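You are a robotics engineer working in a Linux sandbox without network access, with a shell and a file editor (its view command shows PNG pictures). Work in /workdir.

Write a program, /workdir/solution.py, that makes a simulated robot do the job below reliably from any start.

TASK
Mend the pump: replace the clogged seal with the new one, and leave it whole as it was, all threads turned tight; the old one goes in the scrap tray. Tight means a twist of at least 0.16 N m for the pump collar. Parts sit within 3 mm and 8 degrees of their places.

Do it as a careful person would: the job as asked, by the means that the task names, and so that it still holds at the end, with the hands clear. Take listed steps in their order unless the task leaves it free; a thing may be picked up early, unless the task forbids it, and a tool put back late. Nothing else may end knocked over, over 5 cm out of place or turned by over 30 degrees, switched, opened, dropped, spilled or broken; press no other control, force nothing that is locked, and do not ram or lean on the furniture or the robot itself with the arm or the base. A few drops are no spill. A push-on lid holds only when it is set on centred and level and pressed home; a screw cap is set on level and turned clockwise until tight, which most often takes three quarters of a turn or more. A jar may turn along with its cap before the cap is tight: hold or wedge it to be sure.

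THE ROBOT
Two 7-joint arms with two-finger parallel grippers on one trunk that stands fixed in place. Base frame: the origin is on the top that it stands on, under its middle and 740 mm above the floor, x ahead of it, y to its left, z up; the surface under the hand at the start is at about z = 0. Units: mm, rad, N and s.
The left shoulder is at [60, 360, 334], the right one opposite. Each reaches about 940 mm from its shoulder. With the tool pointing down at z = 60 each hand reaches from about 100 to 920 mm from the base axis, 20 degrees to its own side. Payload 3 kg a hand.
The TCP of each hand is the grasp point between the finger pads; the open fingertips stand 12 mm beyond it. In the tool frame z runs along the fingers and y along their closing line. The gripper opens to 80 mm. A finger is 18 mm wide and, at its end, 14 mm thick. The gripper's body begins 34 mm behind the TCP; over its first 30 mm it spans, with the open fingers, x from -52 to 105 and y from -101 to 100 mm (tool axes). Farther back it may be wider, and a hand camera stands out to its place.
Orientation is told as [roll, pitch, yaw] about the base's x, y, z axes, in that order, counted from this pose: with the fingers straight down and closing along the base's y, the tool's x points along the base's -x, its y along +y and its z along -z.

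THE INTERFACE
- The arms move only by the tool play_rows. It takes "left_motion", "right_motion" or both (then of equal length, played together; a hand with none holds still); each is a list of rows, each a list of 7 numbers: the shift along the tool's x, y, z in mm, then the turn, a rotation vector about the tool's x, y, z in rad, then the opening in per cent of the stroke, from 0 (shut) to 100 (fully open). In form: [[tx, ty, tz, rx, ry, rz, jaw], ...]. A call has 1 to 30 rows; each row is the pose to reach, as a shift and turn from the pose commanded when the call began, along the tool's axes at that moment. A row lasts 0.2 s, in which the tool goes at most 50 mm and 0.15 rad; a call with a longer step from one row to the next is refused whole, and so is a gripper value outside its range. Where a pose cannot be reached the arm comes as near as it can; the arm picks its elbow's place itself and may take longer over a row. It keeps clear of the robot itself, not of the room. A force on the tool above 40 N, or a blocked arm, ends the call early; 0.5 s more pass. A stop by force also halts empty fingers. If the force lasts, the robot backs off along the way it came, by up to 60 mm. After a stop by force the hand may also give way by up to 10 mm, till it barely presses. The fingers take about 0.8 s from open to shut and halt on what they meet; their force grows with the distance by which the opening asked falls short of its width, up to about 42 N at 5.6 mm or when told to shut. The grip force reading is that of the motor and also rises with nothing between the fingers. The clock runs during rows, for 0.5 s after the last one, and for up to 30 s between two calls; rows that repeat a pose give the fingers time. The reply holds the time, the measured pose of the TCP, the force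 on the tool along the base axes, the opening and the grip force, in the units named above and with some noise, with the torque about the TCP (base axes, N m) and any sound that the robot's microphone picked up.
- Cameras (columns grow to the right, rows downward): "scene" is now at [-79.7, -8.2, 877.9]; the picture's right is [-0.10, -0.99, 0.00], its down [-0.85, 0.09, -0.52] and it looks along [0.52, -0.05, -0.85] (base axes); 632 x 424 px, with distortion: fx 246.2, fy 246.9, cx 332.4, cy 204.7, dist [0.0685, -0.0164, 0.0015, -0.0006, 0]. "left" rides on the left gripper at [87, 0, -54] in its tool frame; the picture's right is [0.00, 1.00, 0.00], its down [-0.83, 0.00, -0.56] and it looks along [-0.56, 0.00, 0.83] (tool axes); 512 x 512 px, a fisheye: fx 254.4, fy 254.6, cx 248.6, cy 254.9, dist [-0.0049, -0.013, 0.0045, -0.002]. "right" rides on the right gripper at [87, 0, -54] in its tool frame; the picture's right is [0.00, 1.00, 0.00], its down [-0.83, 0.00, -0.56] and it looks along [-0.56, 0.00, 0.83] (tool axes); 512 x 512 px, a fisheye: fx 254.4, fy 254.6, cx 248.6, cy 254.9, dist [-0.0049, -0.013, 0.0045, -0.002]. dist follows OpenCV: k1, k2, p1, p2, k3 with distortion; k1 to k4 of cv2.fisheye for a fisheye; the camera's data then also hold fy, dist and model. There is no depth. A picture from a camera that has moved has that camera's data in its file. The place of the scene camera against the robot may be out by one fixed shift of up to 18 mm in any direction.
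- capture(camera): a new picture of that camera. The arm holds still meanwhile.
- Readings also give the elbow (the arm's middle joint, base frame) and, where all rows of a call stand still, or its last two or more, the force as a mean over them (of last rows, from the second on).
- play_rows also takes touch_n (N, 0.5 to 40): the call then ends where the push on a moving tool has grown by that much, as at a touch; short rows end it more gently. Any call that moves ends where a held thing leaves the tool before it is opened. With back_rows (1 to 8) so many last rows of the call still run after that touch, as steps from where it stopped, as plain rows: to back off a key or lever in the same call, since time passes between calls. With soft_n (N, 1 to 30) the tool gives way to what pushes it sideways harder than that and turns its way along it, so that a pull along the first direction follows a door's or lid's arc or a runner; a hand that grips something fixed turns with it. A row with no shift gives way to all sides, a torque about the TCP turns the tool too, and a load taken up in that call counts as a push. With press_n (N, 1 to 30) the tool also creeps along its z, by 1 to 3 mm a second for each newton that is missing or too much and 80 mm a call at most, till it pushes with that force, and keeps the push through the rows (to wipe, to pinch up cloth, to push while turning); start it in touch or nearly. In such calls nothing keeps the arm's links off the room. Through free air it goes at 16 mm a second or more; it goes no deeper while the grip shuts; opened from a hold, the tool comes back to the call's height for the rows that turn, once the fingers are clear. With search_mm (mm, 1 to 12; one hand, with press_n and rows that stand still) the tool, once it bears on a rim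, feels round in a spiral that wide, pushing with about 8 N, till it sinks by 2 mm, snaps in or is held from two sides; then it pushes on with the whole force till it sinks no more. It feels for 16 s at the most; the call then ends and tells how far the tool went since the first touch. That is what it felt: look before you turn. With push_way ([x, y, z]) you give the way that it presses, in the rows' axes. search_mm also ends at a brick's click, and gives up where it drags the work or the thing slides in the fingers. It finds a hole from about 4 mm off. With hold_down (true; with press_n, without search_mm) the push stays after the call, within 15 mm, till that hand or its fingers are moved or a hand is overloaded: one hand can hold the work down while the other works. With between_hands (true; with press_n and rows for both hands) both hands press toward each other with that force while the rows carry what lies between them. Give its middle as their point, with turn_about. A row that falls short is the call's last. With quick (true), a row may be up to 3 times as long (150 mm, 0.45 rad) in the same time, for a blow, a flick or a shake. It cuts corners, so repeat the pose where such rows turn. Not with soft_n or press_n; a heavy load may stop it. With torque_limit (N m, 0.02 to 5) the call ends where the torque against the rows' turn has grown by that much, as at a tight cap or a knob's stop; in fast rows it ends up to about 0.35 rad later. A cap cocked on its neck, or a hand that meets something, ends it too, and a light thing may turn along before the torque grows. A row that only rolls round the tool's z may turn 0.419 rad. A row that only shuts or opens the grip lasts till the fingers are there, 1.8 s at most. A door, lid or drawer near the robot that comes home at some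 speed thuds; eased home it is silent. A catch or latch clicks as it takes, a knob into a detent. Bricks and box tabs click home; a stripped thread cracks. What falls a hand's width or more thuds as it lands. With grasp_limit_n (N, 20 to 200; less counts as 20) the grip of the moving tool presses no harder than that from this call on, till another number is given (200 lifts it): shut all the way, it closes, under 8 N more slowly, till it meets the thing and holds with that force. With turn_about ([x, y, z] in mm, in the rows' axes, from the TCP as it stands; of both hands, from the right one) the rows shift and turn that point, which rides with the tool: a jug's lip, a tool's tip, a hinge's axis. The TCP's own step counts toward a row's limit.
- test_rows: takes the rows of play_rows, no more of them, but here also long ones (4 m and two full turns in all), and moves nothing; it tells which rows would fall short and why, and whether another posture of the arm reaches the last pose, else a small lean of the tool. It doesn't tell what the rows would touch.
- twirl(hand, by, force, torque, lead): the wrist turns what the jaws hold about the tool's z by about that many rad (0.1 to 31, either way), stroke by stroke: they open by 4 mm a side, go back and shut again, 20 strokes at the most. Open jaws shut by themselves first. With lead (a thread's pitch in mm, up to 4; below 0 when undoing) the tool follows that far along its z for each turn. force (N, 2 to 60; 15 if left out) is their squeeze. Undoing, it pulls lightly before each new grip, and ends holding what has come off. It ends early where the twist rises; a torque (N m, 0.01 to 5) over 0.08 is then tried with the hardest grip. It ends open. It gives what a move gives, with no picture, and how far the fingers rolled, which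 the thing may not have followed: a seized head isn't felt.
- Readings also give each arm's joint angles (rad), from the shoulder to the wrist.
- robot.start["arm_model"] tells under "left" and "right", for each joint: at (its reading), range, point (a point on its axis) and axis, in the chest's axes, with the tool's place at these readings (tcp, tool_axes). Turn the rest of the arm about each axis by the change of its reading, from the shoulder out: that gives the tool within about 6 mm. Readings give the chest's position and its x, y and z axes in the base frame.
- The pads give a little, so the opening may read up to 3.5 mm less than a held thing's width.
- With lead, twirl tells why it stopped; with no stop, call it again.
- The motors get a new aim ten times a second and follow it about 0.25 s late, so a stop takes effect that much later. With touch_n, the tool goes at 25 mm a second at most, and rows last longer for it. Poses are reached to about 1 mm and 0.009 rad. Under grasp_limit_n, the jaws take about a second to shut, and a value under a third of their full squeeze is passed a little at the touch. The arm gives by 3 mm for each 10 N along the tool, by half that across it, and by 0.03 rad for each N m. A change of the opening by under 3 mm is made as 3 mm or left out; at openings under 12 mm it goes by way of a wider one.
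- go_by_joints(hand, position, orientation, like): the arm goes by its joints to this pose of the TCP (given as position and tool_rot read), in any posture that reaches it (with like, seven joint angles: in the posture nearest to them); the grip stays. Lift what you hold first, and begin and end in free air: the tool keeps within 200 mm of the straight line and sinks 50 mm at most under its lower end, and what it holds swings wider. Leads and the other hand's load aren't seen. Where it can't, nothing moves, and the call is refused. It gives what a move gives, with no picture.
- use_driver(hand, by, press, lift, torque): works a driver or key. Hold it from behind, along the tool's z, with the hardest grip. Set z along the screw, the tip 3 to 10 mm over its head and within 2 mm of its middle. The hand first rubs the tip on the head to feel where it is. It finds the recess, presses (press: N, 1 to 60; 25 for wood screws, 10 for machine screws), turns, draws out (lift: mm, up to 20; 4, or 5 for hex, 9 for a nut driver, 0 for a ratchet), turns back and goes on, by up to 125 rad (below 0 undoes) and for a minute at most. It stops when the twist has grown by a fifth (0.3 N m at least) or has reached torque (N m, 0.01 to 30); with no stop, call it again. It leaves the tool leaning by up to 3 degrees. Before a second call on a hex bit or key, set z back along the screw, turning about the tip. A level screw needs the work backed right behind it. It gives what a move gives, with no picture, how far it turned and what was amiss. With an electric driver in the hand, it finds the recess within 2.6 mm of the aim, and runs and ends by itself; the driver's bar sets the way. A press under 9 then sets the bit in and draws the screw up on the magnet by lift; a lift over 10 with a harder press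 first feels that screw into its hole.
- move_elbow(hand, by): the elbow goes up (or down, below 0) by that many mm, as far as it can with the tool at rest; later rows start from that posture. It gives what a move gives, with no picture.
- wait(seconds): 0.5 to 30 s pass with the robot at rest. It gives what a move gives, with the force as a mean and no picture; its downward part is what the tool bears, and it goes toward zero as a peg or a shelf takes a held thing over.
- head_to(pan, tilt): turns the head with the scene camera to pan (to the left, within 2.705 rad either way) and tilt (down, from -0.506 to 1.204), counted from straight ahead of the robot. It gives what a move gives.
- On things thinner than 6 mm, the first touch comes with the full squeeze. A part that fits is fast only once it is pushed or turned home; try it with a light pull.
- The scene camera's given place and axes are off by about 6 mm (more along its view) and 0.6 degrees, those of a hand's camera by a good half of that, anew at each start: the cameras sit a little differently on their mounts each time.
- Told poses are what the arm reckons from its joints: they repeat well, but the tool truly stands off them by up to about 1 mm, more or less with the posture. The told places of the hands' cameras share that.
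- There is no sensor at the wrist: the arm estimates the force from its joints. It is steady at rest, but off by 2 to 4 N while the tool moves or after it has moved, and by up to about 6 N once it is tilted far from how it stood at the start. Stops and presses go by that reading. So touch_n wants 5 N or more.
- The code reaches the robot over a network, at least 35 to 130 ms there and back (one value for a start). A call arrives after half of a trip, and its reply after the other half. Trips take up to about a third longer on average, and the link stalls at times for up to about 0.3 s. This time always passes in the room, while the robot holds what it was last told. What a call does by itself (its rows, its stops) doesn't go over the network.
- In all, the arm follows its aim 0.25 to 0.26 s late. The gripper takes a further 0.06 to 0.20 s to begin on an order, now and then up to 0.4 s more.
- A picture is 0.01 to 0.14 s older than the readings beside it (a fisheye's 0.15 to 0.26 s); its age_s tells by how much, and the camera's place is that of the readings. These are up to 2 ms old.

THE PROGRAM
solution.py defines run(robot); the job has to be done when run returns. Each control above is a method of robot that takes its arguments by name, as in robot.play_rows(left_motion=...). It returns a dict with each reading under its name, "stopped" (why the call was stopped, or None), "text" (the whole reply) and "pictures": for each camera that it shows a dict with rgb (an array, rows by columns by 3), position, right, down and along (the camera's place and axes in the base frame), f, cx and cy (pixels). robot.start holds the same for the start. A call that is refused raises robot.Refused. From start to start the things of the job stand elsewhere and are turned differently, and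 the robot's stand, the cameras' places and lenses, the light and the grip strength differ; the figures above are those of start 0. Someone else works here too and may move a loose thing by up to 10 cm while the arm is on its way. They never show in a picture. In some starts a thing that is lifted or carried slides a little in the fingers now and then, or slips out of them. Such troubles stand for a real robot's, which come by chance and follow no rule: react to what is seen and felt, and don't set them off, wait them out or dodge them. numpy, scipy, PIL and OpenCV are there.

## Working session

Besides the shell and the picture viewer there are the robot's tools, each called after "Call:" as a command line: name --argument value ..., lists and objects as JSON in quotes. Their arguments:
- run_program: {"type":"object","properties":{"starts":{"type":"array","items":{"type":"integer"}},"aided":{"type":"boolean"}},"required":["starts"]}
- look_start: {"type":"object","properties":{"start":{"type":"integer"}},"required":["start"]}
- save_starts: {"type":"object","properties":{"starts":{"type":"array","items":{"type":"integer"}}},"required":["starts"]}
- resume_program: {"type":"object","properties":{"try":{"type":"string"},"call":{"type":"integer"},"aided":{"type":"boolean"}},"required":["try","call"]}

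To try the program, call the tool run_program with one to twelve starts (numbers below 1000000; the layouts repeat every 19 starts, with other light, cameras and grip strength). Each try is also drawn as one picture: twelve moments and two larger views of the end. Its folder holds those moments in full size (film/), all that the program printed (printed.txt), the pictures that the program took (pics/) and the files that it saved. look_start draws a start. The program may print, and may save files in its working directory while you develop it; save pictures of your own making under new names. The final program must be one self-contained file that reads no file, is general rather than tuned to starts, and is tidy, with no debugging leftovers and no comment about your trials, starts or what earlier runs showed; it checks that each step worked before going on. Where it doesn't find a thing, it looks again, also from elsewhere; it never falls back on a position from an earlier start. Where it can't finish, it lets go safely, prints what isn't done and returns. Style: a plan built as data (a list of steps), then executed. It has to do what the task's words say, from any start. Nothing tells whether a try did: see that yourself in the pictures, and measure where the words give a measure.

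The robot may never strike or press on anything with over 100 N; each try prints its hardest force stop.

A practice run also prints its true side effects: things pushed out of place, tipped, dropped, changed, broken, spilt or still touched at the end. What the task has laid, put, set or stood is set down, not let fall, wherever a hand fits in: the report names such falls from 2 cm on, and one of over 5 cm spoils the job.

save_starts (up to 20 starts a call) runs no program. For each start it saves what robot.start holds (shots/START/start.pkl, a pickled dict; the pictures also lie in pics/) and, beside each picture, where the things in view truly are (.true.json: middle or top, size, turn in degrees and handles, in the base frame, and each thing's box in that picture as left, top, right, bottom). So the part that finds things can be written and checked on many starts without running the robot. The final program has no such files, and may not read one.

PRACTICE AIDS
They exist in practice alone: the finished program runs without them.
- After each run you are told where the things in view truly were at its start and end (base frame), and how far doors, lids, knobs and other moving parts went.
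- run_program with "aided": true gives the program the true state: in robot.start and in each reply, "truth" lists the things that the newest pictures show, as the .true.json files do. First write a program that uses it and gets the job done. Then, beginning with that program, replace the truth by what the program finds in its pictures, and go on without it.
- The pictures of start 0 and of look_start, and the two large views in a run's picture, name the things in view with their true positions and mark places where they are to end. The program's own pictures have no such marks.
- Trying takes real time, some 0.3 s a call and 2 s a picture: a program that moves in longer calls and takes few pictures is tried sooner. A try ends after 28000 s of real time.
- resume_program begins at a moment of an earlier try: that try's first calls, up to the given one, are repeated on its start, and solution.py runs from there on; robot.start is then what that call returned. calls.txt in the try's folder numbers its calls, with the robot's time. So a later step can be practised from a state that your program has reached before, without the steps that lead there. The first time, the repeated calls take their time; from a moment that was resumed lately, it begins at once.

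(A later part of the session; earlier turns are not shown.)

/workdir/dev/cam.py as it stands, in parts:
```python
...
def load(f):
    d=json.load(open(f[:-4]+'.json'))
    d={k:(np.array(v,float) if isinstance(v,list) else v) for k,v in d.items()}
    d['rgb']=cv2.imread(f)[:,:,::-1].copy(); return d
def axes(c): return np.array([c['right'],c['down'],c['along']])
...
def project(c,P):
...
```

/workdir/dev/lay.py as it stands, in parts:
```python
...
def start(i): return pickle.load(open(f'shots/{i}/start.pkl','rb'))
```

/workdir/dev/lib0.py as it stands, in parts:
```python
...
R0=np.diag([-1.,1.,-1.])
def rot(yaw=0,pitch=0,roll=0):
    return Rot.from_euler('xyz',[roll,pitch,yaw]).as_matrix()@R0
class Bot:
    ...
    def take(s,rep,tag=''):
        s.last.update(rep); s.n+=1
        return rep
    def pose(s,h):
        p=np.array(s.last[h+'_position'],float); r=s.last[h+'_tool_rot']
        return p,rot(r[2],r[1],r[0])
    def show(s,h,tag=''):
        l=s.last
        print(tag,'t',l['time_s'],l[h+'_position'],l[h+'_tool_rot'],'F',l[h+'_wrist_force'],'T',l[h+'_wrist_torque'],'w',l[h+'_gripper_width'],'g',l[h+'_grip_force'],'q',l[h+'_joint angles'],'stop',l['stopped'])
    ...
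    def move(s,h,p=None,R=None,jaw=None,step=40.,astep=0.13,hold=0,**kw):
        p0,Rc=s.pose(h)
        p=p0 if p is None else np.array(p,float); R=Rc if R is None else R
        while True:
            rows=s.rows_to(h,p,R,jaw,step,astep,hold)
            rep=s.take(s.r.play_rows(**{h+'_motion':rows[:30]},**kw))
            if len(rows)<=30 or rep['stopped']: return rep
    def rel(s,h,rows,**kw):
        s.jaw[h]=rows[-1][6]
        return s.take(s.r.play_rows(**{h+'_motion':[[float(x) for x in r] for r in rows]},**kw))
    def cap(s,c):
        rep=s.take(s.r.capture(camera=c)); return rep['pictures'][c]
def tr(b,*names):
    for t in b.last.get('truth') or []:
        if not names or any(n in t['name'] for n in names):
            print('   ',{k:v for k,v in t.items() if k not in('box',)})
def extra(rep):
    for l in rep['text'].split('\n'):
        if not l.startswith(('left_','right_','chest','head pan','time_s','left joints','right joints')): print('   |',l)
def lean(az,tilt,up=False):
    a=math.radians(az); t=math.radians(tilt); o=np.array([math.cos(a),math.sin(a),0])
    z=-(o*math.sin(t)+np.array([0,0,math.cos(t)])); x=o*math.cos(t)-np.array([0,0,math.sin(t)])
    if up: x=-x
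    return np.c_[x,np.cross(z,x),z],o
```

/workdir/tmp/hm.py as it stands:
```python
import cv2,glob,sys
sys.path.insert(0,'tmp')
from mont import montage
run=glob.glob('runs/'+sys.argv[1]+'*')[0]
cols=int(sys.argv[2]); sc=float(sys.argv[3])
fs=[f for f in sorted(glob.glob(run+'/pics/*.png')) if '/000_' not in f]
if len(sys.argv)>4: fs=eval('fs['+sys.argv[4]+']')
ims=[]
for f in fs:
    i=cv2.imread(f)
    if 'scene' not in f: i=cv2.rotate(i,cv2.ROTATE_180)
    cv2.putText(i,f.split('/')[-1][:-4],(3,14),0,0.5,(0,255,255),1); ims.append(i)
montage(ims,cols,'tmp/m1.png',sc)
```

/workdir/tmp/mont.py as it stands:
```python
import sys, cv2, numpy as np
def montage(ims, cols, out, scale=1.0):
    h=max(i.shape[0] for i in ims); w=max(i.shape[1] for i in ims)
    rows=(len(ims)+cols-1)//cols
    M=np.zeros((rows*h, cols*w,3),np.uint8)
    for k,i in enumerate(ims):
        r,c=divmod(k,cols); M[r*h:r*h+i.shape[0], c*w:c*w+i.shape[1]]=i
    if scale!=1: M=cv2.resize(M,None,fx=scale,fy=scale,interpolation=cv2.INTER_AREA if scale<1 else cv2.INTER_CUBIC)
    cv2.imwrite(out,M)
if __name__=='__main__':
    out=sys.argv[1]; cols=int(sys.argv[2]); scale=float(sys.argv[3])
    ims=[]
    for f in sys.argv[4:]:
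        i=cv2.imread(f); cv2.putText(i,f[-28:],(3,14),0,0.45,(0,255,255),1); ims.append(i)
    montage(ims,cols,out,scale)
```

View /workdir/runs/006_start2/film.png

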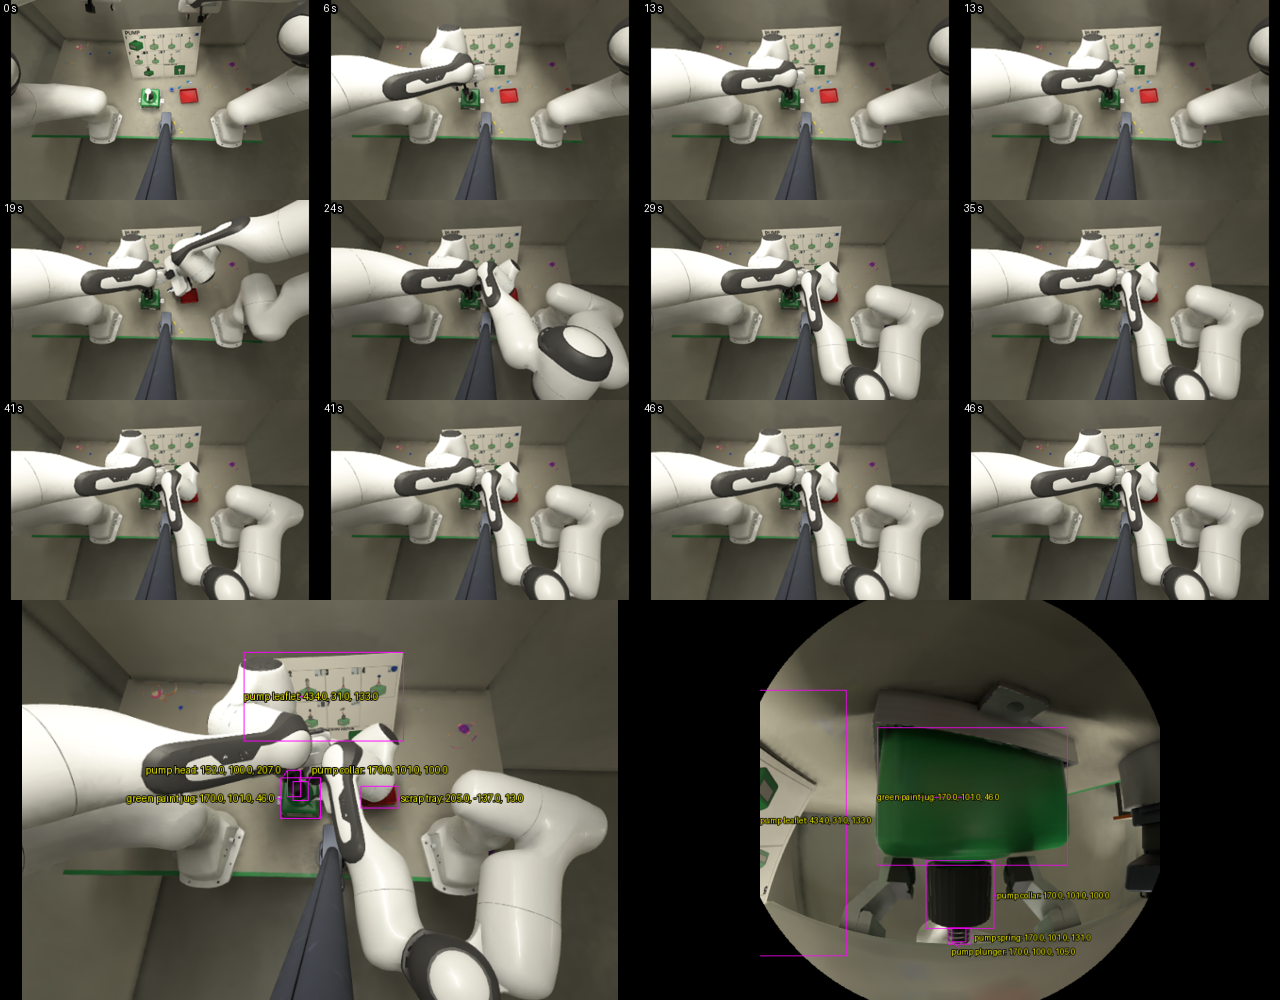

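```bash
cd /workdir; tail -5 runs/011_start2/calls.txt | cut -c1-200; tail -12 runs/011_start2/printed.txt | cut -c1-300; cat dev/mk.sh; python3 -c "
import pickle,numpy as np
s=pickle.load(open('shots/2/start.pkl','rb'))
np.set_printoptions(suppress=True,precision=3)
for h in ('left','right'):
    m=s['arm_model'][h]
    for k,v in m.items(): print(h,k,np.array(v).tolist())
"
```

```text
221 406.7 s play_rows
222 409.9 s play_rows
223 411.6 s play_rows
224 413.8 s play_rows
225 413.8 s capture
    {'name': 'pump collar', 'centre': [170.0, 100.0, 103.0], 'size': [43.0, 43.0, 40.0], 'yaw': 14.0, 'tilt': 0, 'foot_top_z': [83.0, 124.0]}
    {'name': 'green paint jug', 'centre': [170.0, 100.0, 46.0], 'size': [110.0, 110.0, 92.0], 'yaw': -90.0, 'tilt': 0, 'foot_top_z': [0.0, 92.0]}
screw t 389.5 [170.2, 99.8, 118.4] [-0.002, -0.003, 1.398] F [-0.9, -3.3, 3.9] T [-0.03, -0.19, 0.0] w 43.0 g 30.9 q [-0.501, -0.597, 1.916, 2.426, 0.925, 0.721, -0.702] stop None
    {'name': 'pump collar', 'centre': [171.0, 99.0, 102.0], 'size': [43.0, 43.0, 40.0], 'yaw': -158.0, 'tilt': 0, 'foot_top_z': [82.0, 122.0]}
    {'name': 'green paint jug', 'centre': [171.0, 99.0, 46.0], 'size': [110.0, 110.0, 92.0], 'yaw': -90.0, 'tilt': 0, 'foot_top_z': [0.0, 92.0]}
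screw t 402.6 [170.2, 99.6, 118.8] [0.002, -0.002, 1.391] F [-2.3, -3.6, 2.3] T [0.11, -0.15, 0.12] w 44.1 g 30.5 q [-0.508, -0.59, 1.92, 2.424, 0.916, 0.721, -0.689] stop None
    {'name': 'pump collar', 'centre': [171.0, 100.0, 101.0], 'size': [43.0, 43.0, 40.0], 'yaw': 29.0, 'tilt': 0, 'foot_top_z': [81.0, 121.0]}
    {'name': 'green paint jug', 'centre': [171.0, 99.0, 46.0], 'size': [110.0, 110.0, 92.0], 'yaw': -90.0, 'tilt': 0, 'foot_top_z': [0.0, 92.0]}
screw t 413.8 [169.2, 100.0, 119.3] [-0.002, 0.0, -2.972] F [-1.3, -0.5, 1.7] T [-0.01, -0.14, 0.01] w 43.4 g 28.1 q [-0.768, -0.335, 2.169, 2.468, 0.55, 0.546, -2.365] stop stopped in row 6 (right hand): the torque grew by the amount asked; the commanded pose is now the measured one
   | stopped in row 6 (right hand): the torque grew by the amount asked; the commanded pose is now the measured one
    {'name': 'pump collar', 'centre': [170.0, 100.0, 100.0], 'size': [43.0, 43.0, 40.0], 'yaw': -18.0, 'tilt': 0, 'foot_top_z': [80.0, 120.0]}
    {'name': 'green paint jug', 'centre': [170.0, 100.0, 46.0], 'size': [110.0, 110.0, 92.0], 'yaw': -90.0, 'tilt': 0, 'foot_top_z': [0.0, 92.0]}
#!/bin/bash
cd /workdir; cat "$@" > solution.py; python3 -m py_compile solution.py && echo built
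left at [0.0918, -0.38868, 0.04014, 2.3637, 0.01693, 1.16553, 0.12252]
left range [[-2.86234, 2.86234], [-1.72788, 1.72788], [-2.86234, 2.86234], [0.10472, 3.03687], [-2.86234, 2.86234], [-0.57596, 3.12414], [-3.64774, 2.07694]]
left point [[60.0, 360.0, 0.0], [60.0, 360.0, 0.0], [-59.2, 371.0, 292.5], [16.4, 360.7, 323.7], [398.8, 312.2, 248.4], [398.8, 312.2, 248.4], [486.3, 301.4, 141.5]]
left axis [[0.0, 0.0, -1.0], [0.0917, 0.9958, 0.0], [0.3773, -0.0348, -0.9254], [0.1287, 0.9916, 0.0152], [-0.9124, 0.1124, 0.3936], [0.1221, 0.9925, -0.0004], [-0.0007, 0.0004, 1.0]]
left slides [False, False, False, False, False, False, False]
left tcp [486.3, 301.4, 41.5]
left tool_axes [[-1.0, -0.0001, -0.0007], [-0.0001, 1.0, -0.0004], [0.0007, -0.0004, -1.0]]
right at [0.33859, -0.00087, 0.07924, 2.18445, 0.00017, 0.95853, 0.41748]
right range [[-2.86234, 2.86234], [-1.72788, 1.72788], [-2.86234, 2.86234], [0.10472, 3.03687], [-2.86234, 2.86234], [-0.57596, 3.12414], [-3.64774, 2.07694]]
right point [[60.0, -360.0, 0.0], [60.0, -360.0, 0.0], [59.7, -360.1, 316.0], [135.1, -326.6, 316.1], [465.6, -179.9, 162.8], [465.6, -179.9, 162.8], [546.0, -144.2, 55.7]]
right axis [[0.0, 0.0, 1.0], [-0.3322, 0.9432, 0.0], [-0.0009, -0.0003, 1.0], [-0.4059, 0.9139, -0.0001], [0.7477, 0.332, -0.5751], [-0.4057, 0.914, 0.0001], [-0.0005, -0.0001, -1.0]]
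right slides [False, False, False, False, False, False, False]
right tcp [545.9, -144.2, -44.3]
right tool_axes [[-1.0, -0.0003, 0.0005], [-0.0003, 1.0, -0.0001], [-0.0005, -0.0001, -1.0]]
```

```bash
cd /workdir; cat > dev/e10.py <<'EOF'
def rpy(R):
    return [float(x) for x in Rot.from_matrix(R@R0).as_euler('xyz')]
def run(robot):
    b=Bot(robot); b.jaw['left']=0; b.jaw['right']=0
    J=np.array([170.,100.]); h='right'
    b.rel(h,[[0,0,0,0,0,0,75]]); p,R=b.pose(h); b.move(h,[*J,260]); b.show(h)
    def gj(h,p,R,like=None):
        try:
            kw={} if like is None else dict(like=like)
            rep=b.take(robot.go_by_joints(hand=h,position=[float(x) for x in p],orientation=rpy(R),**kw)); b.show(h,'gj'); extra(rep)
        except robot.Refused as e: print('refused',e)
    nat=[0.9,-0.3,0.3,2.6,0.1,0.8,-0.4]
    gj(h,[189,-29,260],rot(1.57),nat)
    gj(h,[189,-29,120],rot(1.57),nat)
    gj(h,[189,-29,60],rot(1.57),nat)
    gj(h,[189,-29,50],rot(1.57),[0.3,-0.3,0.9,2.6,0.1,0.8,-0.4])
    gj(h,[189,-29,50],rot(1.57),nat)
    gj(h,[189,-29,45],rot(1.57),nat)
    b.move(h,[189,-29,45],rot(1.57),jaw=40); b.cap(h); tr(b,'spring')
    b.move(h,[189,-29,15],rot(1.57),step=10,hold=2); b.show(h)
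    b.rel(h,[[0,0,0,0,0,0,0]],grasp_limit_n=20); b.show(h,'closed')
    b.move(h,[189,-29,60],rot(1.57),step=15)
    gj(h,[189,-29,190],rot(1.57),nat)
    gj(h,[170,100,190],rot(1.57),nat)
    b.move(h,[170,100,175],rot(1.57),hold=2); b.cap(h); tr(b,'spring','plunger')
    rep=b.move(h,[170,100,130],rot(1.57),step=3,touch_n=6); b.show(h); extra(rep)
    b.rel(h,[[0,0,0,0,0,0,45]]); b.move(h,[170,100,200],rot(1.57),step=20,hold=1); b.cap(h); tr(b,'spring','plunger')
    b.move(h,[170,100,260]); gj(h,[330,-300,380],rot(0),[0.2,-0.6,0,2.6,0,1.1,0.2])
    h='left'; Rl,o=lean(15,20,True)
    b.move(h,[330,400,200],Rl); b.move(h,[330,400,40],Rl,hold=1); b.show(h); b.cap(h); tr(b,'head')
    rep=b.move(h,[330,400,8],Rl,step=2,touch_n=6); b.show(h); extra(rep)
    b.rel(h,[[0,0,0,0,0,0,65]]); b.move(h,[330,400,60],Rl,step=10,hold=3); b.cap(h); tr(b,'head')
EOF
dev/mk.sh dev/lib0.py dev/e10.py
```

```text
built
```

Call:
resume_program --try "011_start2" --call 225 --aided true

```text
start 2: the program ran to its end; ended at 459 s after 30 calls; force stops 0; side effects: none; picture: runs/013_start2/film.png
truly, at the start (base frame, mm): new seal middle [245.0, -29.0, 8.0], turned -154.0 degrees; pump collar middle [170.0, 100.0, 100.0], turned -90.0 degrees; pump head middle [152.0, 100.0, 154.0], turned -90.0 degrees; scrap tray top [205.0, -137.0, 4.0], turned 97.0 degrees; pump leaflet middle [434.0, 31.0, 133.0], turned -85.0 degrees; scrap tray middle [205.0, -137.0, 13.0], turned 97.0 degrees
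truly, at the end (base frame, mm): pump plunger middle [170.0, 100.0, 105.0], turned -79.0 degrees; pump spring middle [170.0, 99.0, 131.0], turned -86.0 degrees; pump collar middle [170.0, 100.0, 100.0], turned -19.0 degrees; pump head middle [312.0, 399.0, 11.0], turned -88.0 degrees; clogged seal middle [229.0, -125.0, 15.0], turned -88.0 degrees; scrap tray top [205.0, -137.0, 4.0], turned 97.0 degrees; green paint jug middle [170.0, 100.0, 46.0], turned -90.0 degrees; pump leaflet middle [434.0, 31.0, 133.0], turned -85.0 degrees; scrap tray middle [205.0, -137.0, 13.0], turned 97.0 degrees
.2] [0.003, -0.001, 1.565] F [-0.1, -0.7, -0.4] T [0.19, 0.03, 0.01] w 17.5 g 18.7 q [0.768, -0.365, 0.483, 2.838, 0.283, 0.649, -0.571] stop None
gj t 435.5 [169.9, 100.3, 189.9] [-0.002, 0.0, 1.569] F [-0.5, -3.8, -0.5] T [0.34, -0.1, -0.02] w 17.5 g 18.5 q [0.995, 0.005, 0.342, 2.477, -0.003, 0.66, -0.229] stop None
    {'name': 'pump plunger', 'centre': [170.0, 100.0, 105.0], 'size': [18.0, 18.0, 94.0], 'yaw': -79.0, 'tilt': 0, 'foot_top_z': [58.0, 152.0]}
    {'name': 'pump spring', 'centre': [170.0, 100.0, 171.0], 'size': [18.0, 18.0, 22.0], 'yaw': -89.0, 'tilt': 0, 'foot_top_z': [160.0, 182.0]}
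 t 440.6 [169.8, 100.0, 135.5] [0.0, 0.002, 1.577] F [0.0, -1.6, 1.2] T [0.15, -0.03, 0.13] w 17.5 g 18.5 q [1.07, 0.14, 0.258, 2.491, -0.072, 0.518, -0.19] stop stopped in row 16 (right hand): the force on the tool changed by as much as was asked; the commanded pose now lies on the row's line, as far along as the tool got
   | stopped in row 16 (right hand): the force on the tool changed by as much as was asked; the commanded pose now lies on the row's line, as far along as the tool got
    {'name': 'pump plunger', 'centre': [170.0, 100.0, 105.0], 'size': [18.0, 18.0, 94.0], 'yaw': -79.0, 'tilt': 0, 'foot_top_z': [58.0, 152.0]}
    {'name': 'pump spring', 'centre': [170.0, 99.0, 131.0], 'size': [18.0, 18.0, 22.0], 'yaw': -86.0, 'tilt': 0, 'foot_top_z': [120.0, 142.0]}
gj t 446.8 [329.5, -300.0, 379.9] [0.0, 0.0, 0.002] F [-0.9, -1.1, 1.4] T [0.03, -0.07, 0.08] w 35.7 g 0.0 q [0.201, -0.932, 0.014, 2.719, 0.01, 1.354, 0.204] stop None
 t 451.2 [330.2, 399.8, 40.4] [-0.002, 0.347, 0.26] F [0.3, 1.9, -0.1] T [-0.05, 0.01, -0.01] w 33.2 g 30.8 q [0.129, 0.152, -0.25, 2.861, 0.182, 0.485, -0.04] stop None
    {'name': 'pump head', 'centre': [312.0, 399.0, 37.0], 'size': [34.0, 69.0, 22.0], 'yaw': -88.0, 'tilt': 2, 'foot_top_z': [25.0, 49.0]}
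 t 455.1 [330.4, 399.9, 15.4] [-0.002, 0.347, 0.26] F [0.1, 0.6, 0.7] T [-0.07, 0.03, -0.08] w 33.2 g 30.8 q [0.099, 0.262, -0.197, 2.831, 0.269, 0.412, -0.105] stop stopped in row 16 (left hand): the force on the tool changed by as much as was asked; the commanded pose now lies on the row's line, as far along as the tool got
   | stopped in row 16 (left hand): the force on the tool changed by as much as was asked; the commanded pose now lies on the row's line, as far along as the tool got
    {'name': 'pump head', 'centre': [312.0, 399.0, 11.0], 'size': [34.0, 69.0, 22.0], 'yaw': -88.0, 'tilt': 0, 'foot_top_z': [0.0, 22.0]}
```

```bash
cd /workdir; cut -c1-260 runs/013_start2/printed.txt | head -16; python3 tmp/hm.py 013 3 0.8
```

```text
 t 416.6 [170.3, 100.6, 260.2] [-0.004, 0.002, -2.964] F [-0.6, -0.3, -0.7] T [0.0, -0.17, -0.02] w 60.5 g 0.0 q [-0.62, 0.323, 1.977, 2.405, -0.38, 0.901, -1.7] stop None
gj t 420.5 [188.7, -28.6, 259.8] [-0.002, 0.002, 1.571] F [1.1, -1.5, 0.3] T [0.15, 0.1, -0.02] w 60.5 g 0.1 q [1.035, -0.508, 0.173, 2.77, 0.106, 0.876, -0.452] stop None
gj t 422.1 [189.1, -28.7, 119.7] [0.0, 0.003, 1.569] F [-0.3, -1.6, 0.2] T [0.12, -0.11, 0.13] w 60.5 g 0.1 q [0.585, -0.112, 0.663, 2.862, 0.183, 0.375, -0.497] stop None
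gj t 423.8 [188.9, -29.0, 60.0] [0.0, -0.002, 1.567] F [0.6, -0.5, 1.1] T [0.04, 0.06, 0.08] w 60.5 g 0.0 q [0.574, 0.183, 0.496, 2.82, -0.506, 0.18, -0.005] stop None
gj t 424.8 [188.4, -29.3, 50.1] [0.0, 0.0, 1.567] F [-0.2, -0.6, 1.5] T [0.03, -0.04, 0.07] w 60.5 g 0.0 q [0.749, 0.211, 0.328, 2.815, -0.489, 0.143, -0.012] stop None
gj t 425.6 [188.9, -29.2, 50.1] [0.0, -0.002, 1.567] F [0.0, -0.6, 1.8] T [0.04, -0.04, 0.04] w 60.5 g 0.0 q [0.747, 0.211, 0.326, 2.815, -0.49, 0.143, -0.012] stop None
gj t 426.5 [189.0, -29.3, 45.4] [0.0, -0.002, 1.567] F [-0.3, -0.5, 0.7] T [0.03, -0.02, 0.06] w 60.5 g 0.0 q [0.775, 0.23, 0.291, 2.806, -0.525, 0.131, 0.014] stop None
    {'name': 'pump spring', 'centre': [189.0, -29.0, 11.0], 'size': [18.0, 18.0, 22.0], 'yaw': -89.0, 'tilt': 0, 'foot_top_z': [0.0, 22.0]}
 t 429.0 [188.3, -29.0, 15.0] [0.0, 0.0, 1.566] F [-0.6, 0.3, 1.4] T [-0.12, -0.14, 0.04] w 40.2 g 0.0 q [0.925, 0.353, 0.105, 2.751, -0.728, 0.054, 0.185] stop None
closed t 430.8 [188.3, -29.0, 15.0] [0.0, 0.0, 1.566] F [-0.7, 0.3, 1.6] T [-0.12, -0.15, 0.05] w 17.5 g 18.3 q [0.925, 0.353, 0.105, 2.751, -0.728, 0.054, 0.185] stop None
gj t 434.1 [189.1, -28.6, 190.2] [0.003, -0.001, 1.565] F [-0.1, -0.7, -0.4] T [0.19, 0.03, 0.01] w 17.5 g 18.7 q [0.768, -0.365, 0.483, 2.838, 0.283, 0.649, -0.571] stop None
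gj t 435.5 [169.9, 100.3, 189.9] [-0.002, 0.0, 1.569] F [-0.5, -3.8, -0.5] T [0.34, -0.1, -0.02] w 17.5 g 18.5 q [0.995, 0.005, 0.342, 2.477, -0.003, 0.66, -0.229] stop None
    {'name': 'pump plunger', 'centre': [170.0, 100.0, 105.0], 'size': [18.0, 18.0, 94.0], 'yaw': -79.0, 'tilt': 0, 'foot_top_z': [58.0, 152.0]}
    {'name': 'pump spring', 'centre': [170.0, 100.0, 171.0], 'size': [18.0, 18.0, 22.0], 'yaw': -89.0, 'tilt': 0, 'foot_top_z': [160.0, 182.0]}
 t 440.6 [169.8, 100.0, 135.5] [0.0, 0.002, 1.577] F [0.0, -1.6, 1.2] T [0.15, -0.03, 0.13] w 17.5 g 18.5 q [1.07, 0.14, 0.258, 2.491, -0.072, 0.518, -0.19] stop stopped in row 16 (right hand): the force on the tool changed by as much as was asked; the command
   | stopped in row 16 (right hand): the force on the tool changed by as much as was asked; the commanded pose now lies on the row's line, as far along as the tool got
```

View /workdir/tmp/m1.png

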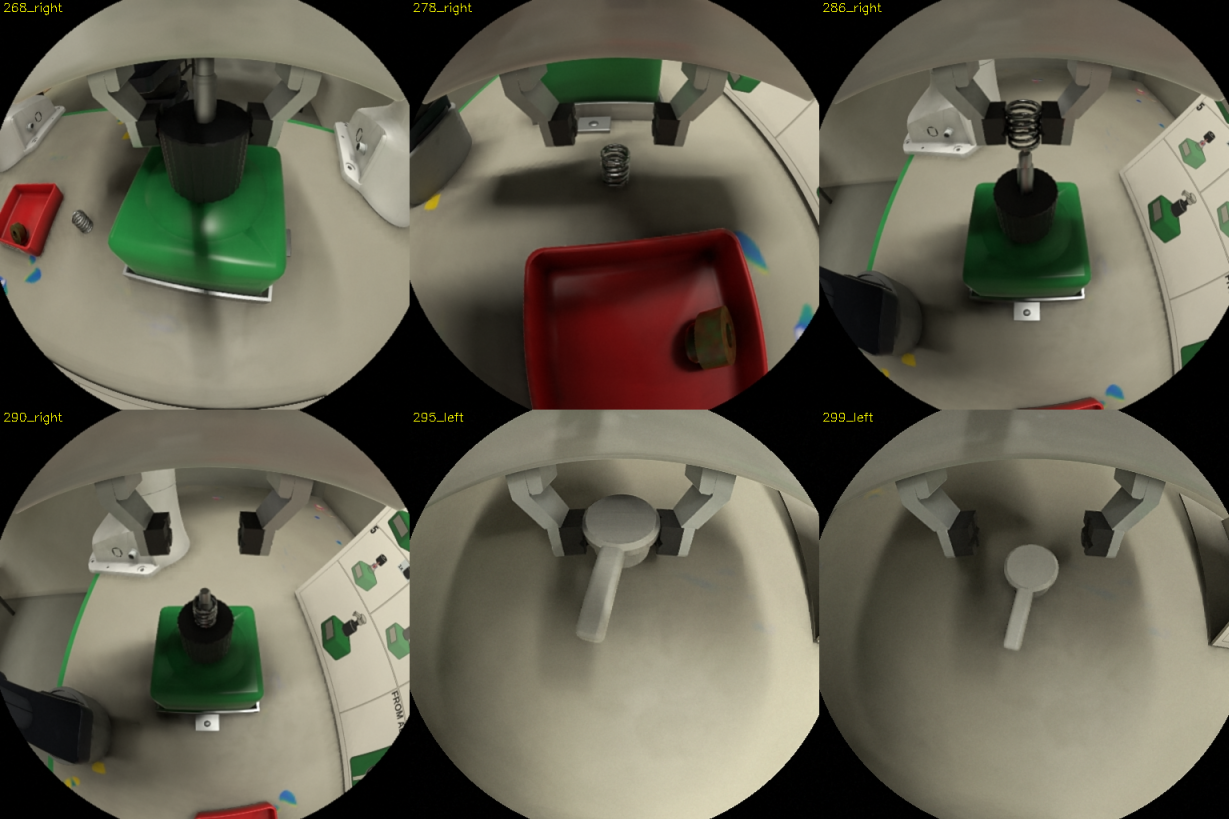

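```bash
cd /workdir; tail -2 runs/013_start2/calls.txt; cat > dev/e11.py <<'EOF'
def run(robot):
    b=Bot(robot); b.jaw['left']=65
    J=np.array([170.,99.6]); h='left'; Rl,o=lean(15,20,True)
    b.move(h,[330,399.3,19],Rl,step=10,hold=2); b.show(h)
    b.rel(h,[[0,0,0,0,0,0,0]],grasp_limit_n=200); b.show(h,'closed')
    b.move(h,[330,400,210],Rl,step=25); b.move(h,[*J,210],Rl); b.move(h,[*J,178],Rl,step=15,hold=2); b.show(h); b.cap(h); tr(b,'head','plunger')
    for dx,dy in ((4,0),(3,0),(0,3),(2,0),(0,2),(0,0)):
        b.move(h,[J[0]+dx,J[1]+dy,175],Rl,step=5,hold=2); b.show(h,'over')
        rep=b.move(h,[J[0]+dx,J[1]+dy,160],Rl,step=1.5,touch_n=6); b.show(h,'touch %s %s'%(dx,dy)); extra(rep)
        b.cap(h); tr(b,'head','plunger')
        if (dx,dy)!=(0,0): b.move(h,b.pose(h)[0]+[0,0,12],step=4)
    dn=Rl.T@[0,0,-1.]
    for k in range(10):
        rep=b.rel(h,[[*(dn*1),0,0,0,0]]+[[*(dn*2),0,0,0,0]]*3); b.show(h,'push'); extra(rep)
        if b.last['left_wrist_force'][2]>32 or rep['stopped']: break
    b.cap(h); tr(b,'head','plunger','spring')
EOF
dev/mk.sh dev/lib0.py dev/e11.py
```

```text
254 458.4 s play_rows
255 458.5 s capture
built
```

Call:
resume_program --try "013_start2" --call 255 --aided true

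```text
start 2: the program ran to its end; ended at 508 s after 39 calls; force stops 0; side effects: mend head is still touched; picture: runs/014_start2/film.png
truly, at the start (base frame, mm): new seal middle [245.0, -29.0, 8.0], turned -154.0 degrees; pump collar middle [170.0, 100.0, 100.0], turned -90.0 degrees; pump head middle [152.0, 100.0, 154.0], turned -90.0 degrees; scrap tray top [205.0, -137.0, 4.0], turned 97.0 degrees; pump leaflet middle [434.0, 31.0, 133.0], turned -85.0 degrees; scrap tray middle [205.0, -137.0, 13.0], turned 97.0 degrees
truly, at the end (base frame, mm): pump plunger middle [171.0, 100.0, 105.0], turned -78.0 degrees; pump spring middle [171.0, 100.0, 131.0], turned -86.0 degrees; pump collar middle [170.0, 100.0, 100.0], turned -19.0 degrees; pump head middle [155.0, 99.0, 153.0], turned -88.0 degrees; clogged seal middle [229.0, -125.0, 15.0], turned -88.0 degrees; scrap tray top [205.0, -137.0, 4.0], turned 97.0 degrees; green paint jug middle [170.0, 100.0, 46.0], turned -90.0 degrees; pump leaflet middle [434.0, 31.0, 133.0], turned -85.0 degrees; scrap tray middle [205.0, -137.0, 13.0], turned 97.0 degrees
s line, as far along as the tool got
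   | stopped in row 8 (left hand): the force on the tool changed by as much as was asked; the commanded pose now lies on the row's line, as far along as the tool got
    {'name': 'pump plunger', 'centre': [170.0, 100.0, 105.0], 'size': [18.0, 18.0, 94.0], 'yaw': -78.0, 'tilt': 1, 'foot_top_z': [58.0, 152.0]}
    {'name': 'pump head', 'centre': [153.0, 99.0, 160.0], 'size': [34.0, 69.0, 22.0], 'yaw': -88.0, 'tilt': 0, 'foot_top_z': [149.0, 171.0]}
push t 497.2 [169.9, 99.1, 167.7] [0.0, 0.346, 0.265] F [0.2, 3.8, 4.8] T [-0.35, 0.07, 0.18] w 32.5 g 30.8 q [0.572, -0.497, 0.532, 2.972, 0.785, 0.883, 0.707] stop None
push t 498.5 [170.8, 99.0, 167.3] [0.0, 0.346, 0.265] F [-0.1, 4.7, 10.0] T [-0.18, 0.15, 0.17] w 32.5 g 31.0 q [0.571, -0.494, 0.534, 2.971, 0.785, 0.88, 0.707] stop None
push t 499.9 [170.9, 99.1, 166.6] [-0.002, 0.346, 0.265] F [-0.1, 3.7, 12.4] T [-0.15, 0.12, 0.1] w 32.5 g 31.1 q [0.571, -0.492, 0.534, 2.972, 0.787, 0.874, 0.703] stop None
push t 501.3 [170.9, 99.1, 166.1] [-0.002, 0.346, 0.265] F [-1.4, 4.2, 16.9] T [-0.13, 0.15, 0.12] w 32.5 g 30.7 q [0.571, -0.489, 0.534, 2.972, 0.789, 0.873, 0.702] stop None
push t 502.7 [171.3, 99.1, 165.3] [-0.002, 0.346, 0.265] F [-2.4, 4.8, 20.3] T [-0.14, 0.13, 0.13] w 32.5 g 30.4 q [0.569, -0.485, 0.534, 2.972, 0.789, 0.869, 0.7] stop None
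push t 504.1 [171.2, 99.1, 161.5] [-0.002, 0.346, 0.265] F [-1.4, 4.2, 18.4] T [-0.13, 0.15, 0.05] w 32.5 g 30.7 q [0.569, -0.469, 0.538, 2.974, 0.796, 0.853, 0.695] stop None
   | heard: snap
push t 505.5 [171.3, 99.1, 161.5] [-0.002, 0.346, 0.265] F [-2.5, 4.6, 22.2] T [-0.12, 0.15, 0.05] w 32.5 g 30.6 q [0.569, -0.468, 0.538, 2.972, 0.796, 0.852, 0.695] stop None
push t 506.9 [171.5, 99.0, 161.5] [0.0, 0.346, 0.265] F [-4.4, 5.8, 28.9] T [-0.08, 0.18, 0.05] w 32.5 g 30.7 q [0.569, -0.466, 0.538, 2.972, 0.794, 0.853, 0.695] stop None
push t 508.3 [171.7, 98.9, 161.4] [0.0, 0.346, 0.265] F [-6.4, 7.3, 35.7] T [-0.05, 0.18, 0.05] w 32.5 g 30.4 q [0.567, -0.466, 0.538, 2.972, 0.794, 0.852, 0.695] stop None
    {'name': 'pump plunger', 'centre': [171.0, 100.0, 105.0], 'size': [18.0, 18.0, 94.0], 'yaw': -78.0, 'tilt': 2, 'foot_top_z': [57.0, 152.0]}
    {'name': 'pump spring', 'centre': [171.0, 100.0, 131.0], 'size': [18.0, 18.0, 22.0], 'yaw': -86.0, 'tilt': 0, 'foot_top_z': [120.0, 142.0]}
    {'name': 'pump head', 'centre': [155.0, 99.0, 153.0], 'size': [34.0, 69.0, 22.0], 'yaw': -88.0, 'tilt': 0, 'foot_top_z': [142.0, 165.0]}
```

```bash
cd /workdir; sed -e 's/ q \[[^]]*\]//' runs/014_start2/printed.txt | cut -c1-200; python3 tmp/hm.py 014 4 0.6
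```

```text
 t 460.5 [329.8, 399.4, 19.2] [-0.002, 0.345, 0.262] F [1.8, 1.4, -0.3] T [-0.14, 0.2, -0.01] w 52.1 g 0.0 stop None
closed t 462.2 [329.8, 399.4, 19.1] [-0.002, 0.345, 0.262] F [1.7, 1.4, -0.4] T [-0.13, 0.2, 0.0] w 32.5 g 31.5 stop None
 t 468.6 [170.0, 99.4, 177.9] [0.003, 0.347, 0.264] F [0.6, 0.8, 0.6] T [0.1, 0.0, 0.07] w 32.5 g 30.4 stop None
    {'name': 'pump plunger', 'centre': [170.0, 100.0, 105.0], 'size': [18.0, 18.0, 94.0], 'yaw': -79.0, 'tilt': 0, 'foot_top_z': [58.0, 152.0]}
    {'name': 'pump head', 'centre': [153.0, 99.0, 170.0], 'size': [34.0, 69.0, 22.0], 'yaw': -88.0, 'tilt': 0, 'foot_top_z': [159.0, 181.0]}
over t 469.9 [174.0, 99.7, 175.2] [-0.007, 0.349, 0.26] F [-0.6, 1.0, 0.8] T [0.05, -0.18, 0.05] w 32.5 g 31.0 stop None
touch 4 0 t 471.6 [174.2, 99.4, 171.1] [-0.005, 0.351, 0.26] F [0.6, 1.4, 1.9] T [-0.07, -0.15, 0.05] w 32.5 g 30.9 stop stopped in row 6 (left hand): the force on the tool changed by as much as was a
   | stopped in row 6 (left hand): the force on the tool changed by as much as was asked; the commanded pose now lies on the row's line, as far along as the tool got
    {'name': 'pump plunger', 'centre': [170.0, 100.0, 105.0], 'size': [18.0, 18.0, 94.0], 'yaw': -79.0, 'tilt': 0, 'foot_top_z': [58.0, 152.0]}
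    {'name': 'pump head', 'centre': [157.0, 99.0, 163.0], 'size': [34.0, 69.0, 22.0], 'yaw': -88.0, 'tilt': 0, 'foot_top_z': [152.0, 174.0]}
over t 474.4 [172.9, 99.6, 174.7] [0.004, 0.347, 0.264] F [1.0, 1.3, 1.3] T [0.12, -0.09, 0.1] w 32.5 g 30.8 stop None
touch 3 0 t 476.1 [173.5, 98.9, 171.1] [0.004, 0.347, 0.264] F [1.5, 2.7, 1.7] T [-0.02, 0.08, 0.16] w 32.5 g 31.2 stop stopped in row 5 (left hand): the force on the tool changed by as much as was as
   | stopped in row 5 (left hand): the force on the tool changed by as much as was asked; the commanded pose now lies on the row's line, as far along as the tool got
    {'name': 'pump plunger', 'centre': [170.0, 100.0, 105.0], 'size': [18.0, 18.0, 94.0], 'yaw': -79.0, 'tilt': 0, 'foot_top_z': [58.0, 152.0]}
    {'name': 'pump head', 'centre': [156.0, 99.0, 163.0], 'size': [34.0, 69.0, 22.0], 'yaw': -88.0, 'tilt': 0, 'foot_top_z': [152.0, 174.0]}
over t 478.8 [169.8, 102.0, 175.2] [0.004, 0.349, 0.255] F [0.9, 2.7, 0.4] T [-0.01, 0.06, 0.07] w 32.5 g 31.1 stop None
touch 0 3 t 480.5 [170.5, 102.4, 170.8] [-0.004, 0.351, 0.26] F [0.8, 3.7, 0.0] T [-0.17, -0.1, 0.18] w 32.5 g 31.7 stop stopped in row 6 (left hand): the force on the tool changed by as much as was a
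   | stopped in row 6 (left hand): the force on the tool changed by as much as was asked; the commanded pose now lies on the row's line, as far along as the tool got
    {'name': 'pump plunger', 'centre': [170.0, 101.0, 105.0], 'size': [18.0, 18.0, 94.0], 'yaw': -79.0, 'tilt': 0, 'foot_top_z': [58.0, 152.0]}
    {'name': 'pump head', 'centre': [153.0, 102.0, 163.0], 'size': [34.0, 69.0, 22.0], 'yaw': -88.0, 'tilt': 0, 'foot_top_z': [152.0, 174.0]}
over t 483.4 [172.3, 99.6, 175.4] [-0.004, 0.351, 0.26] F [1.6, 4.4, 0.2] T [-0.48, 0.07, 0.09] w 32.5 g 31.0 stop None
touch 2 0 t 485.6 [171.4, 99.0, 168.3] [0.007, 0.351, 0.262] F [0.0, 3.5, -0.4] T [-0.21, 0.08, 0.03] w 32.5 g 31.2 stop stopped in row 8 (left hand): the force on the tool changed by as much as was a
   | stopped in row 8 (left hand): the force on the tool changed by as much as was asked; the commanded pose now lies on the row's line, as far along as the tool got
    {'name': 'pump plunger', 'centre': [171.0, 100.0, 105.0], 'size': [18.0, 18.0, 94.0], 'yaw': -78.0, 'tilt': 1, 'foot_top_z': [58.0, 152.0]}
    {'name': 'pump head', 'centre': [154.0, 99.0, 160.0], 'size': [34.0, 69.0, 22.0], 'yaw': -88.0, 'tilt': 1, 'foot_top_z': [149.0, 172.0]}
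over t 488.4 [170.1, 102.0, 174.8] [-0.004, 0.353, 0.267] F [1.0, 0.6, -1.1] T [-0.24, 0.11, -0.02] w 32.5 g 31.2 stop None
touch 0 2 t 490.6 [170.7, 100.9, 168.2] [-0.004, 0.351, 0.258] F [0.0, 2.6, -0.1] T [-0.24, 0.13, 0.11] w 32.5 g 30.7 stop stopped in row 8 (left hand): the force on the tool changed by as much as was
   | stopped in row 8 (left hand): the force on the tool changed by as much as was asked; the commanded pose now lies on the row's line, as far along as the tool got
    {'name': 'pump plunger', 'centre': [170.0, 100.0, 105.0], 'size': [18.0, 18.0, 94.0], 'yaw': -78.0, 'tilt': 2, 'foot_top_z': [58.0, 152.0]}
    {'name': 'pump head', 'centre': [154.0, 101.0, 160.0], 'size': [34.0, 69.0, 22.0], 'yaw': -88.0, 'tilt': 0, 'foot_top_z': [149.0, 171.0]}
over t 493.3 [170.3, 99.8, 175.4] [0.007, 0.349, 0.261] F [0.3, 3.5, -1.1] T [-0.17, -0.01, 0.15] w 32.5 g 31.1 stop None
touch 0 0 t 495.7 [170.4, 99.5, 168.1] [0.002, 0.346, 0.265] F [0.4, 3.5, 0.2] T [-0.3, 0.04, 0.13] w 32.5 g 31.0 stop stopped in row 8 (left hand): the force on the tool changed by as much as was ask
   | stopped in row 8 (left hand): the force on the tool changed by as much as was asked; the commanded pose now lies on the row's line, as far along as the tool got
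    {'name': 'pump plunger', 'centre': [170.0, 100.0, 105.0], 'size': [18.0, 18.0, 94.0], 'yaw': -78.0, 'tilt': 1, 'foot_top_z': [58.0, 152.0]}
    {'name': 'pump head', 'centre': [153.0, 99.0, 160.0], 'size': [34.0, 69.0, 22.0], 'yaw': -88.0, 'tilt': 0, 'foot_top_z': [149.0, 171.0]}
push t 497.2 [169.9, 99.1, 167.7] [0.0, 0.346, 0.265] F [0.2, 3.8, 4.8] T [-0.35, 0.07, 0.18] w 32.5 g 30.8 stop None
push t 498.5 [170.8, 99.0, 167.3] [0.0, 0.346, 0.265] F [-0.1, 4.7, 10.0] T [-0.18, 0.15, 0.17] w 32.5 g 31.0 stop None
push t 499.9 [170.9, 99.1, 166.6] [-0.002, 0.346, 0.265] F [-0.1, 3.7, 12.4] T [-0.15, 0.12, 0.1] w 32.5 g 31.1 stop None
push t 501.3 [170.9, 99.1, 166.1] [-0.002, 0.346, 0.265] F [-1.4, 4.2, 16.9] T [-0.13, 0.15, 0.12] w 32.5 g 30.7 stop None
push t 502.7 [171.3, 99.1, 165.3] [-0.002, 0.346, 0.265] F [-2.4, 4.8, 20.3] T [-0.14, 0.13, 0.13] w 32.5 g 30.4 stop None
push t 504.1 [171.2, 99.1, 161.5] [-0.002, 0.346, 0.265] F [-1.4, 4.2, 18.4] T [-0.13, 0.15, 0.05] w 32.5 g 30.7 stop None
   | heard: snap
push t 505.5 [171.3, 99.1, 161.5] [-0.002, 0.346, 0.265] F [-2.5, 4.6, 22.2] T [-0.12, 0.15, 0.05] w 32.5 g 30.6 stop None
push t 506.9 [171.5, 99.0, 161.5] [0.0, 0.346, 0.265] F [-4.4, 5.8, 28.9] T [-0.08, 0.18, 0.05] w 32.5 g 30.7 stop None
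push t 508.3 [171.7, 98.9, 161.4] [0.0, 0.346, 0.265] F [-6.4, 7.3, 35.7] T [-0.05, 0.18, 0.05] w 32.5 g 30.4 stop None
    {'name': 'pump plunger', 'centre': [171.0, 100.0, 105.0], 'size': [18.0, 18.0, 94.0], 'yaw': -78.0, 'tilt': 2, 'foot_top_z': [57.0, 152.0]}
    {'name': 'pump spring', 'centre': [171.0, 100.0, 131.0], 'size': [18.0, 18.0, 22.0], 'yaw': -86.0, 'tilt': 0, 'foot_top_z': [120.0, 142.0]}
    {'name': 'pump head', 'centre': [155.0, 99.0, 153.0], 'size': [34.0, 69.0, 22.0], 'yaw': -88.0, 'tilt': 0, 'foot_top_z': [142.0, 165.0]}
```

```bash
cd /workdir; cat > dev/k2.py <<'EOF'
import math
import numpy as np
from scipy.spatial.transform import Rotation
UP=np.array([0.,0.,1.])
def unit(v):
    v=np.asarray(v,float); return v/np.linalg.norm(v,axis=-1,keepdims=True)
def skew(a): return np.array([[0,-a[2],a[1]],[a[2],0,-a[0]],[-a[1],a[0],0]])
class Arm:
    def __init__(self,model,chest,side=1):
        self.at=np.array(model['at']); self.range=np.array(model['range'])
        self.point=np.array(model['point'])+chest; self.axis=unit(model['axis'])
        self.tcp=np.array(model['tcp'])+chest
        self.axes=Rotation.from_matrix(np.array(model['tool_axes']).T).as_matrix()
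        self.cross=[skew(a) for a in self.axis]
        P,A=self.point,self.axis
        upper=unit(P[2]-P[1]); fore=A[4]*np.sign(A[4]@(P[4]-P[3])); z=self.axes[:,2]
        flange=self.tcp-207*z
        rods=[(1,P[0]-[0,0,230],P[0]-[0,0,60],62,4),(2,P[1]-62*A[1],P[1]+62*A[1],60,3),(2,P[1]+70*upper,P[1]+230*upper,60,4),
              (3,P[3]-62*A[3],P[3]+62*A[3],58,3),(4,P[4]-330*fore,P[4]-210*fore,58,3),
              (5,P[4]-170*fore+side*55*A[5],P[4]-110*fore+side*75*A[5],36,2),(5,P[4]-60*fore+side*85*A[5],P[4]+side*85*A[5],42,2),
              (6,P[4]+side*45*A[5],P[4],52,2),(6,flange-30*z,flange+25*z,50,2),(7,flange+65*z,flange+65*z,46,1)]
        self.link=np.array([k for k,a,b,r,n in rods for _ in range(n)])
        self.ball=np.vstack([np.linspace(a,b,n) for k,a,b,r,n in rods])
        self.radius=np.array([r for k,a,b,r,n in rods for _ in range(n)],float)
    def frames(self,q):
        n=len(q); R=np.empty((n,8,3,3)); t=np.empty((n,8,3)); R[:,0]=np.eye(3); t[:,0]=0
        for i,K in enumerate(self.cross):
            a=(q[:,i]-self.at[i])[:,None,None]
            R[:,i+1]=R[:,i]@(np.eye(3)+np.sin(a)*K+(1-np.cos(a))*(K@K))
            t[:,i+1]=t[:,i]+(R[:,i]-R[:,i+1])@self.point[i]
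        return R,t
    def balls(self,q):
        R,t=self.frames(q)
        return np.einsum('nkij,kj->nki',R[:,self.link],self.ball)+t[:,self.link]
EOF
cat > tmp/ov.py <<'EOF'
import sys,pickle,cv2,numpy as np
sys.path[:0]=['dev','tmp']
from k2 import *; import cam; from mont import montage
ims=[]
for i in map(int,sys.argv[3:]):
    s=pickle.load(open(f'shots/{i}/start.pkl','rb')); c=cam.load(f'shots/{i}/pics/000_scene.png')
    im=cv2.resize(c['rgb'][:,:,::-1],None,fx=2,fy=2,interpolation=cv2.INTER_CUBIC)
    for h,side in (('left',int(sys.argv[1])),('right',int(sys.argv[2]))):
        a=Arm(s['arm_model'][h],np.array(s['chest position']),side); B=a.balls(np.array([s[h+'_joint angles']]))[0]
        for p,r,k in zip(B,a.radius,a.link):
            d=unit(p-c['position']); u=unit(np.cross(d,UP)); v=np.cross(d,u); th=np.linspace(0,6.3,30)[:,None]
            uv=cam.project(c,p+r*(np.cos(th)*u+np.sin(th)*v))*2+0.5
            if np.abs(uv).max()<3000: cv2.polylines(im,[uv.astype(np.int32)],True,(0,0,255) if k==5 else (0,200,255),1)
    ims.append(im)
montage(ims,1,'tmp/m1.png',0.8)
EOF
python3 tmp/ov.py 1 1 0 5
```

```text
(no output)
```

View /workdir/tmp/m1.png

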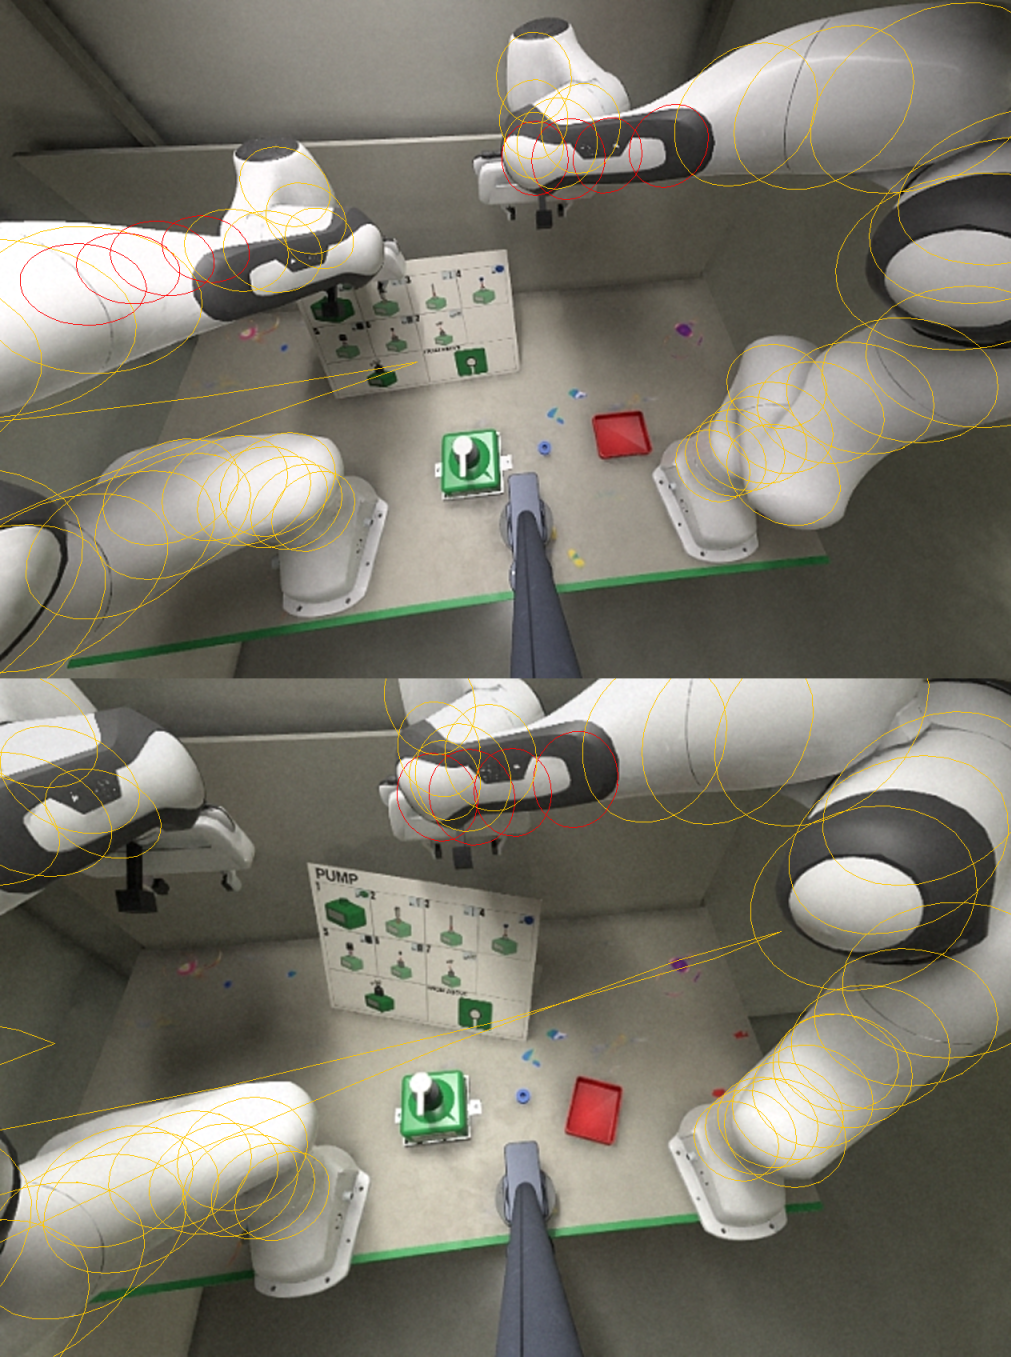

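```bash
cd /workdir; sed -i 's/(6,flange-30\*z,flange+25\*z,50,2)/(6,flange-52*z,flange-52*z,42,1),(6,flange-10*z,flange+25*z,50,2)/; s/(2,P\[1\]-62\*A\[1\],P\[1\]+62\*A\[1\],60,3)/(2,P[1]-72*A[1],P[1]+72*A[1],60,3)/' dev/k2.py; python3 tmp/ov.py -1 1 0 9; python3 -c "
import pickle
for i in (0,9):
  s=pickle.load(open(f'shots/{i}/start.pkl','rb')); print(s['left_position'],s['left_joint angles'],s['arm_model']['left']['at'],s['arm_model']['left']['tcp'],s['chest position'])"
```

```text
[399.7, 275.4, 271.4] [0.059, -0.552, 0.192, 2.768, 0.126, 0.922, 0.147] [0.05847, -0.55222, 0.19146, 2.76774, 0.12566, 0.92153, 0.14591] [399.6, 275.3, -62.3] [0.0, 0.3, 334.1]
[412.7, 564.5, 376.1] [-0.515, -0.461, -0.01, 2.424, -0.005, 1.178, -0.522] [-0.51452, -0.46147, -0.00995, 2.42461, -0.00524, 1.1788, -0.52185] [412.4, 564.6, 42.1] [0.0, 0.1, 334.1]
```

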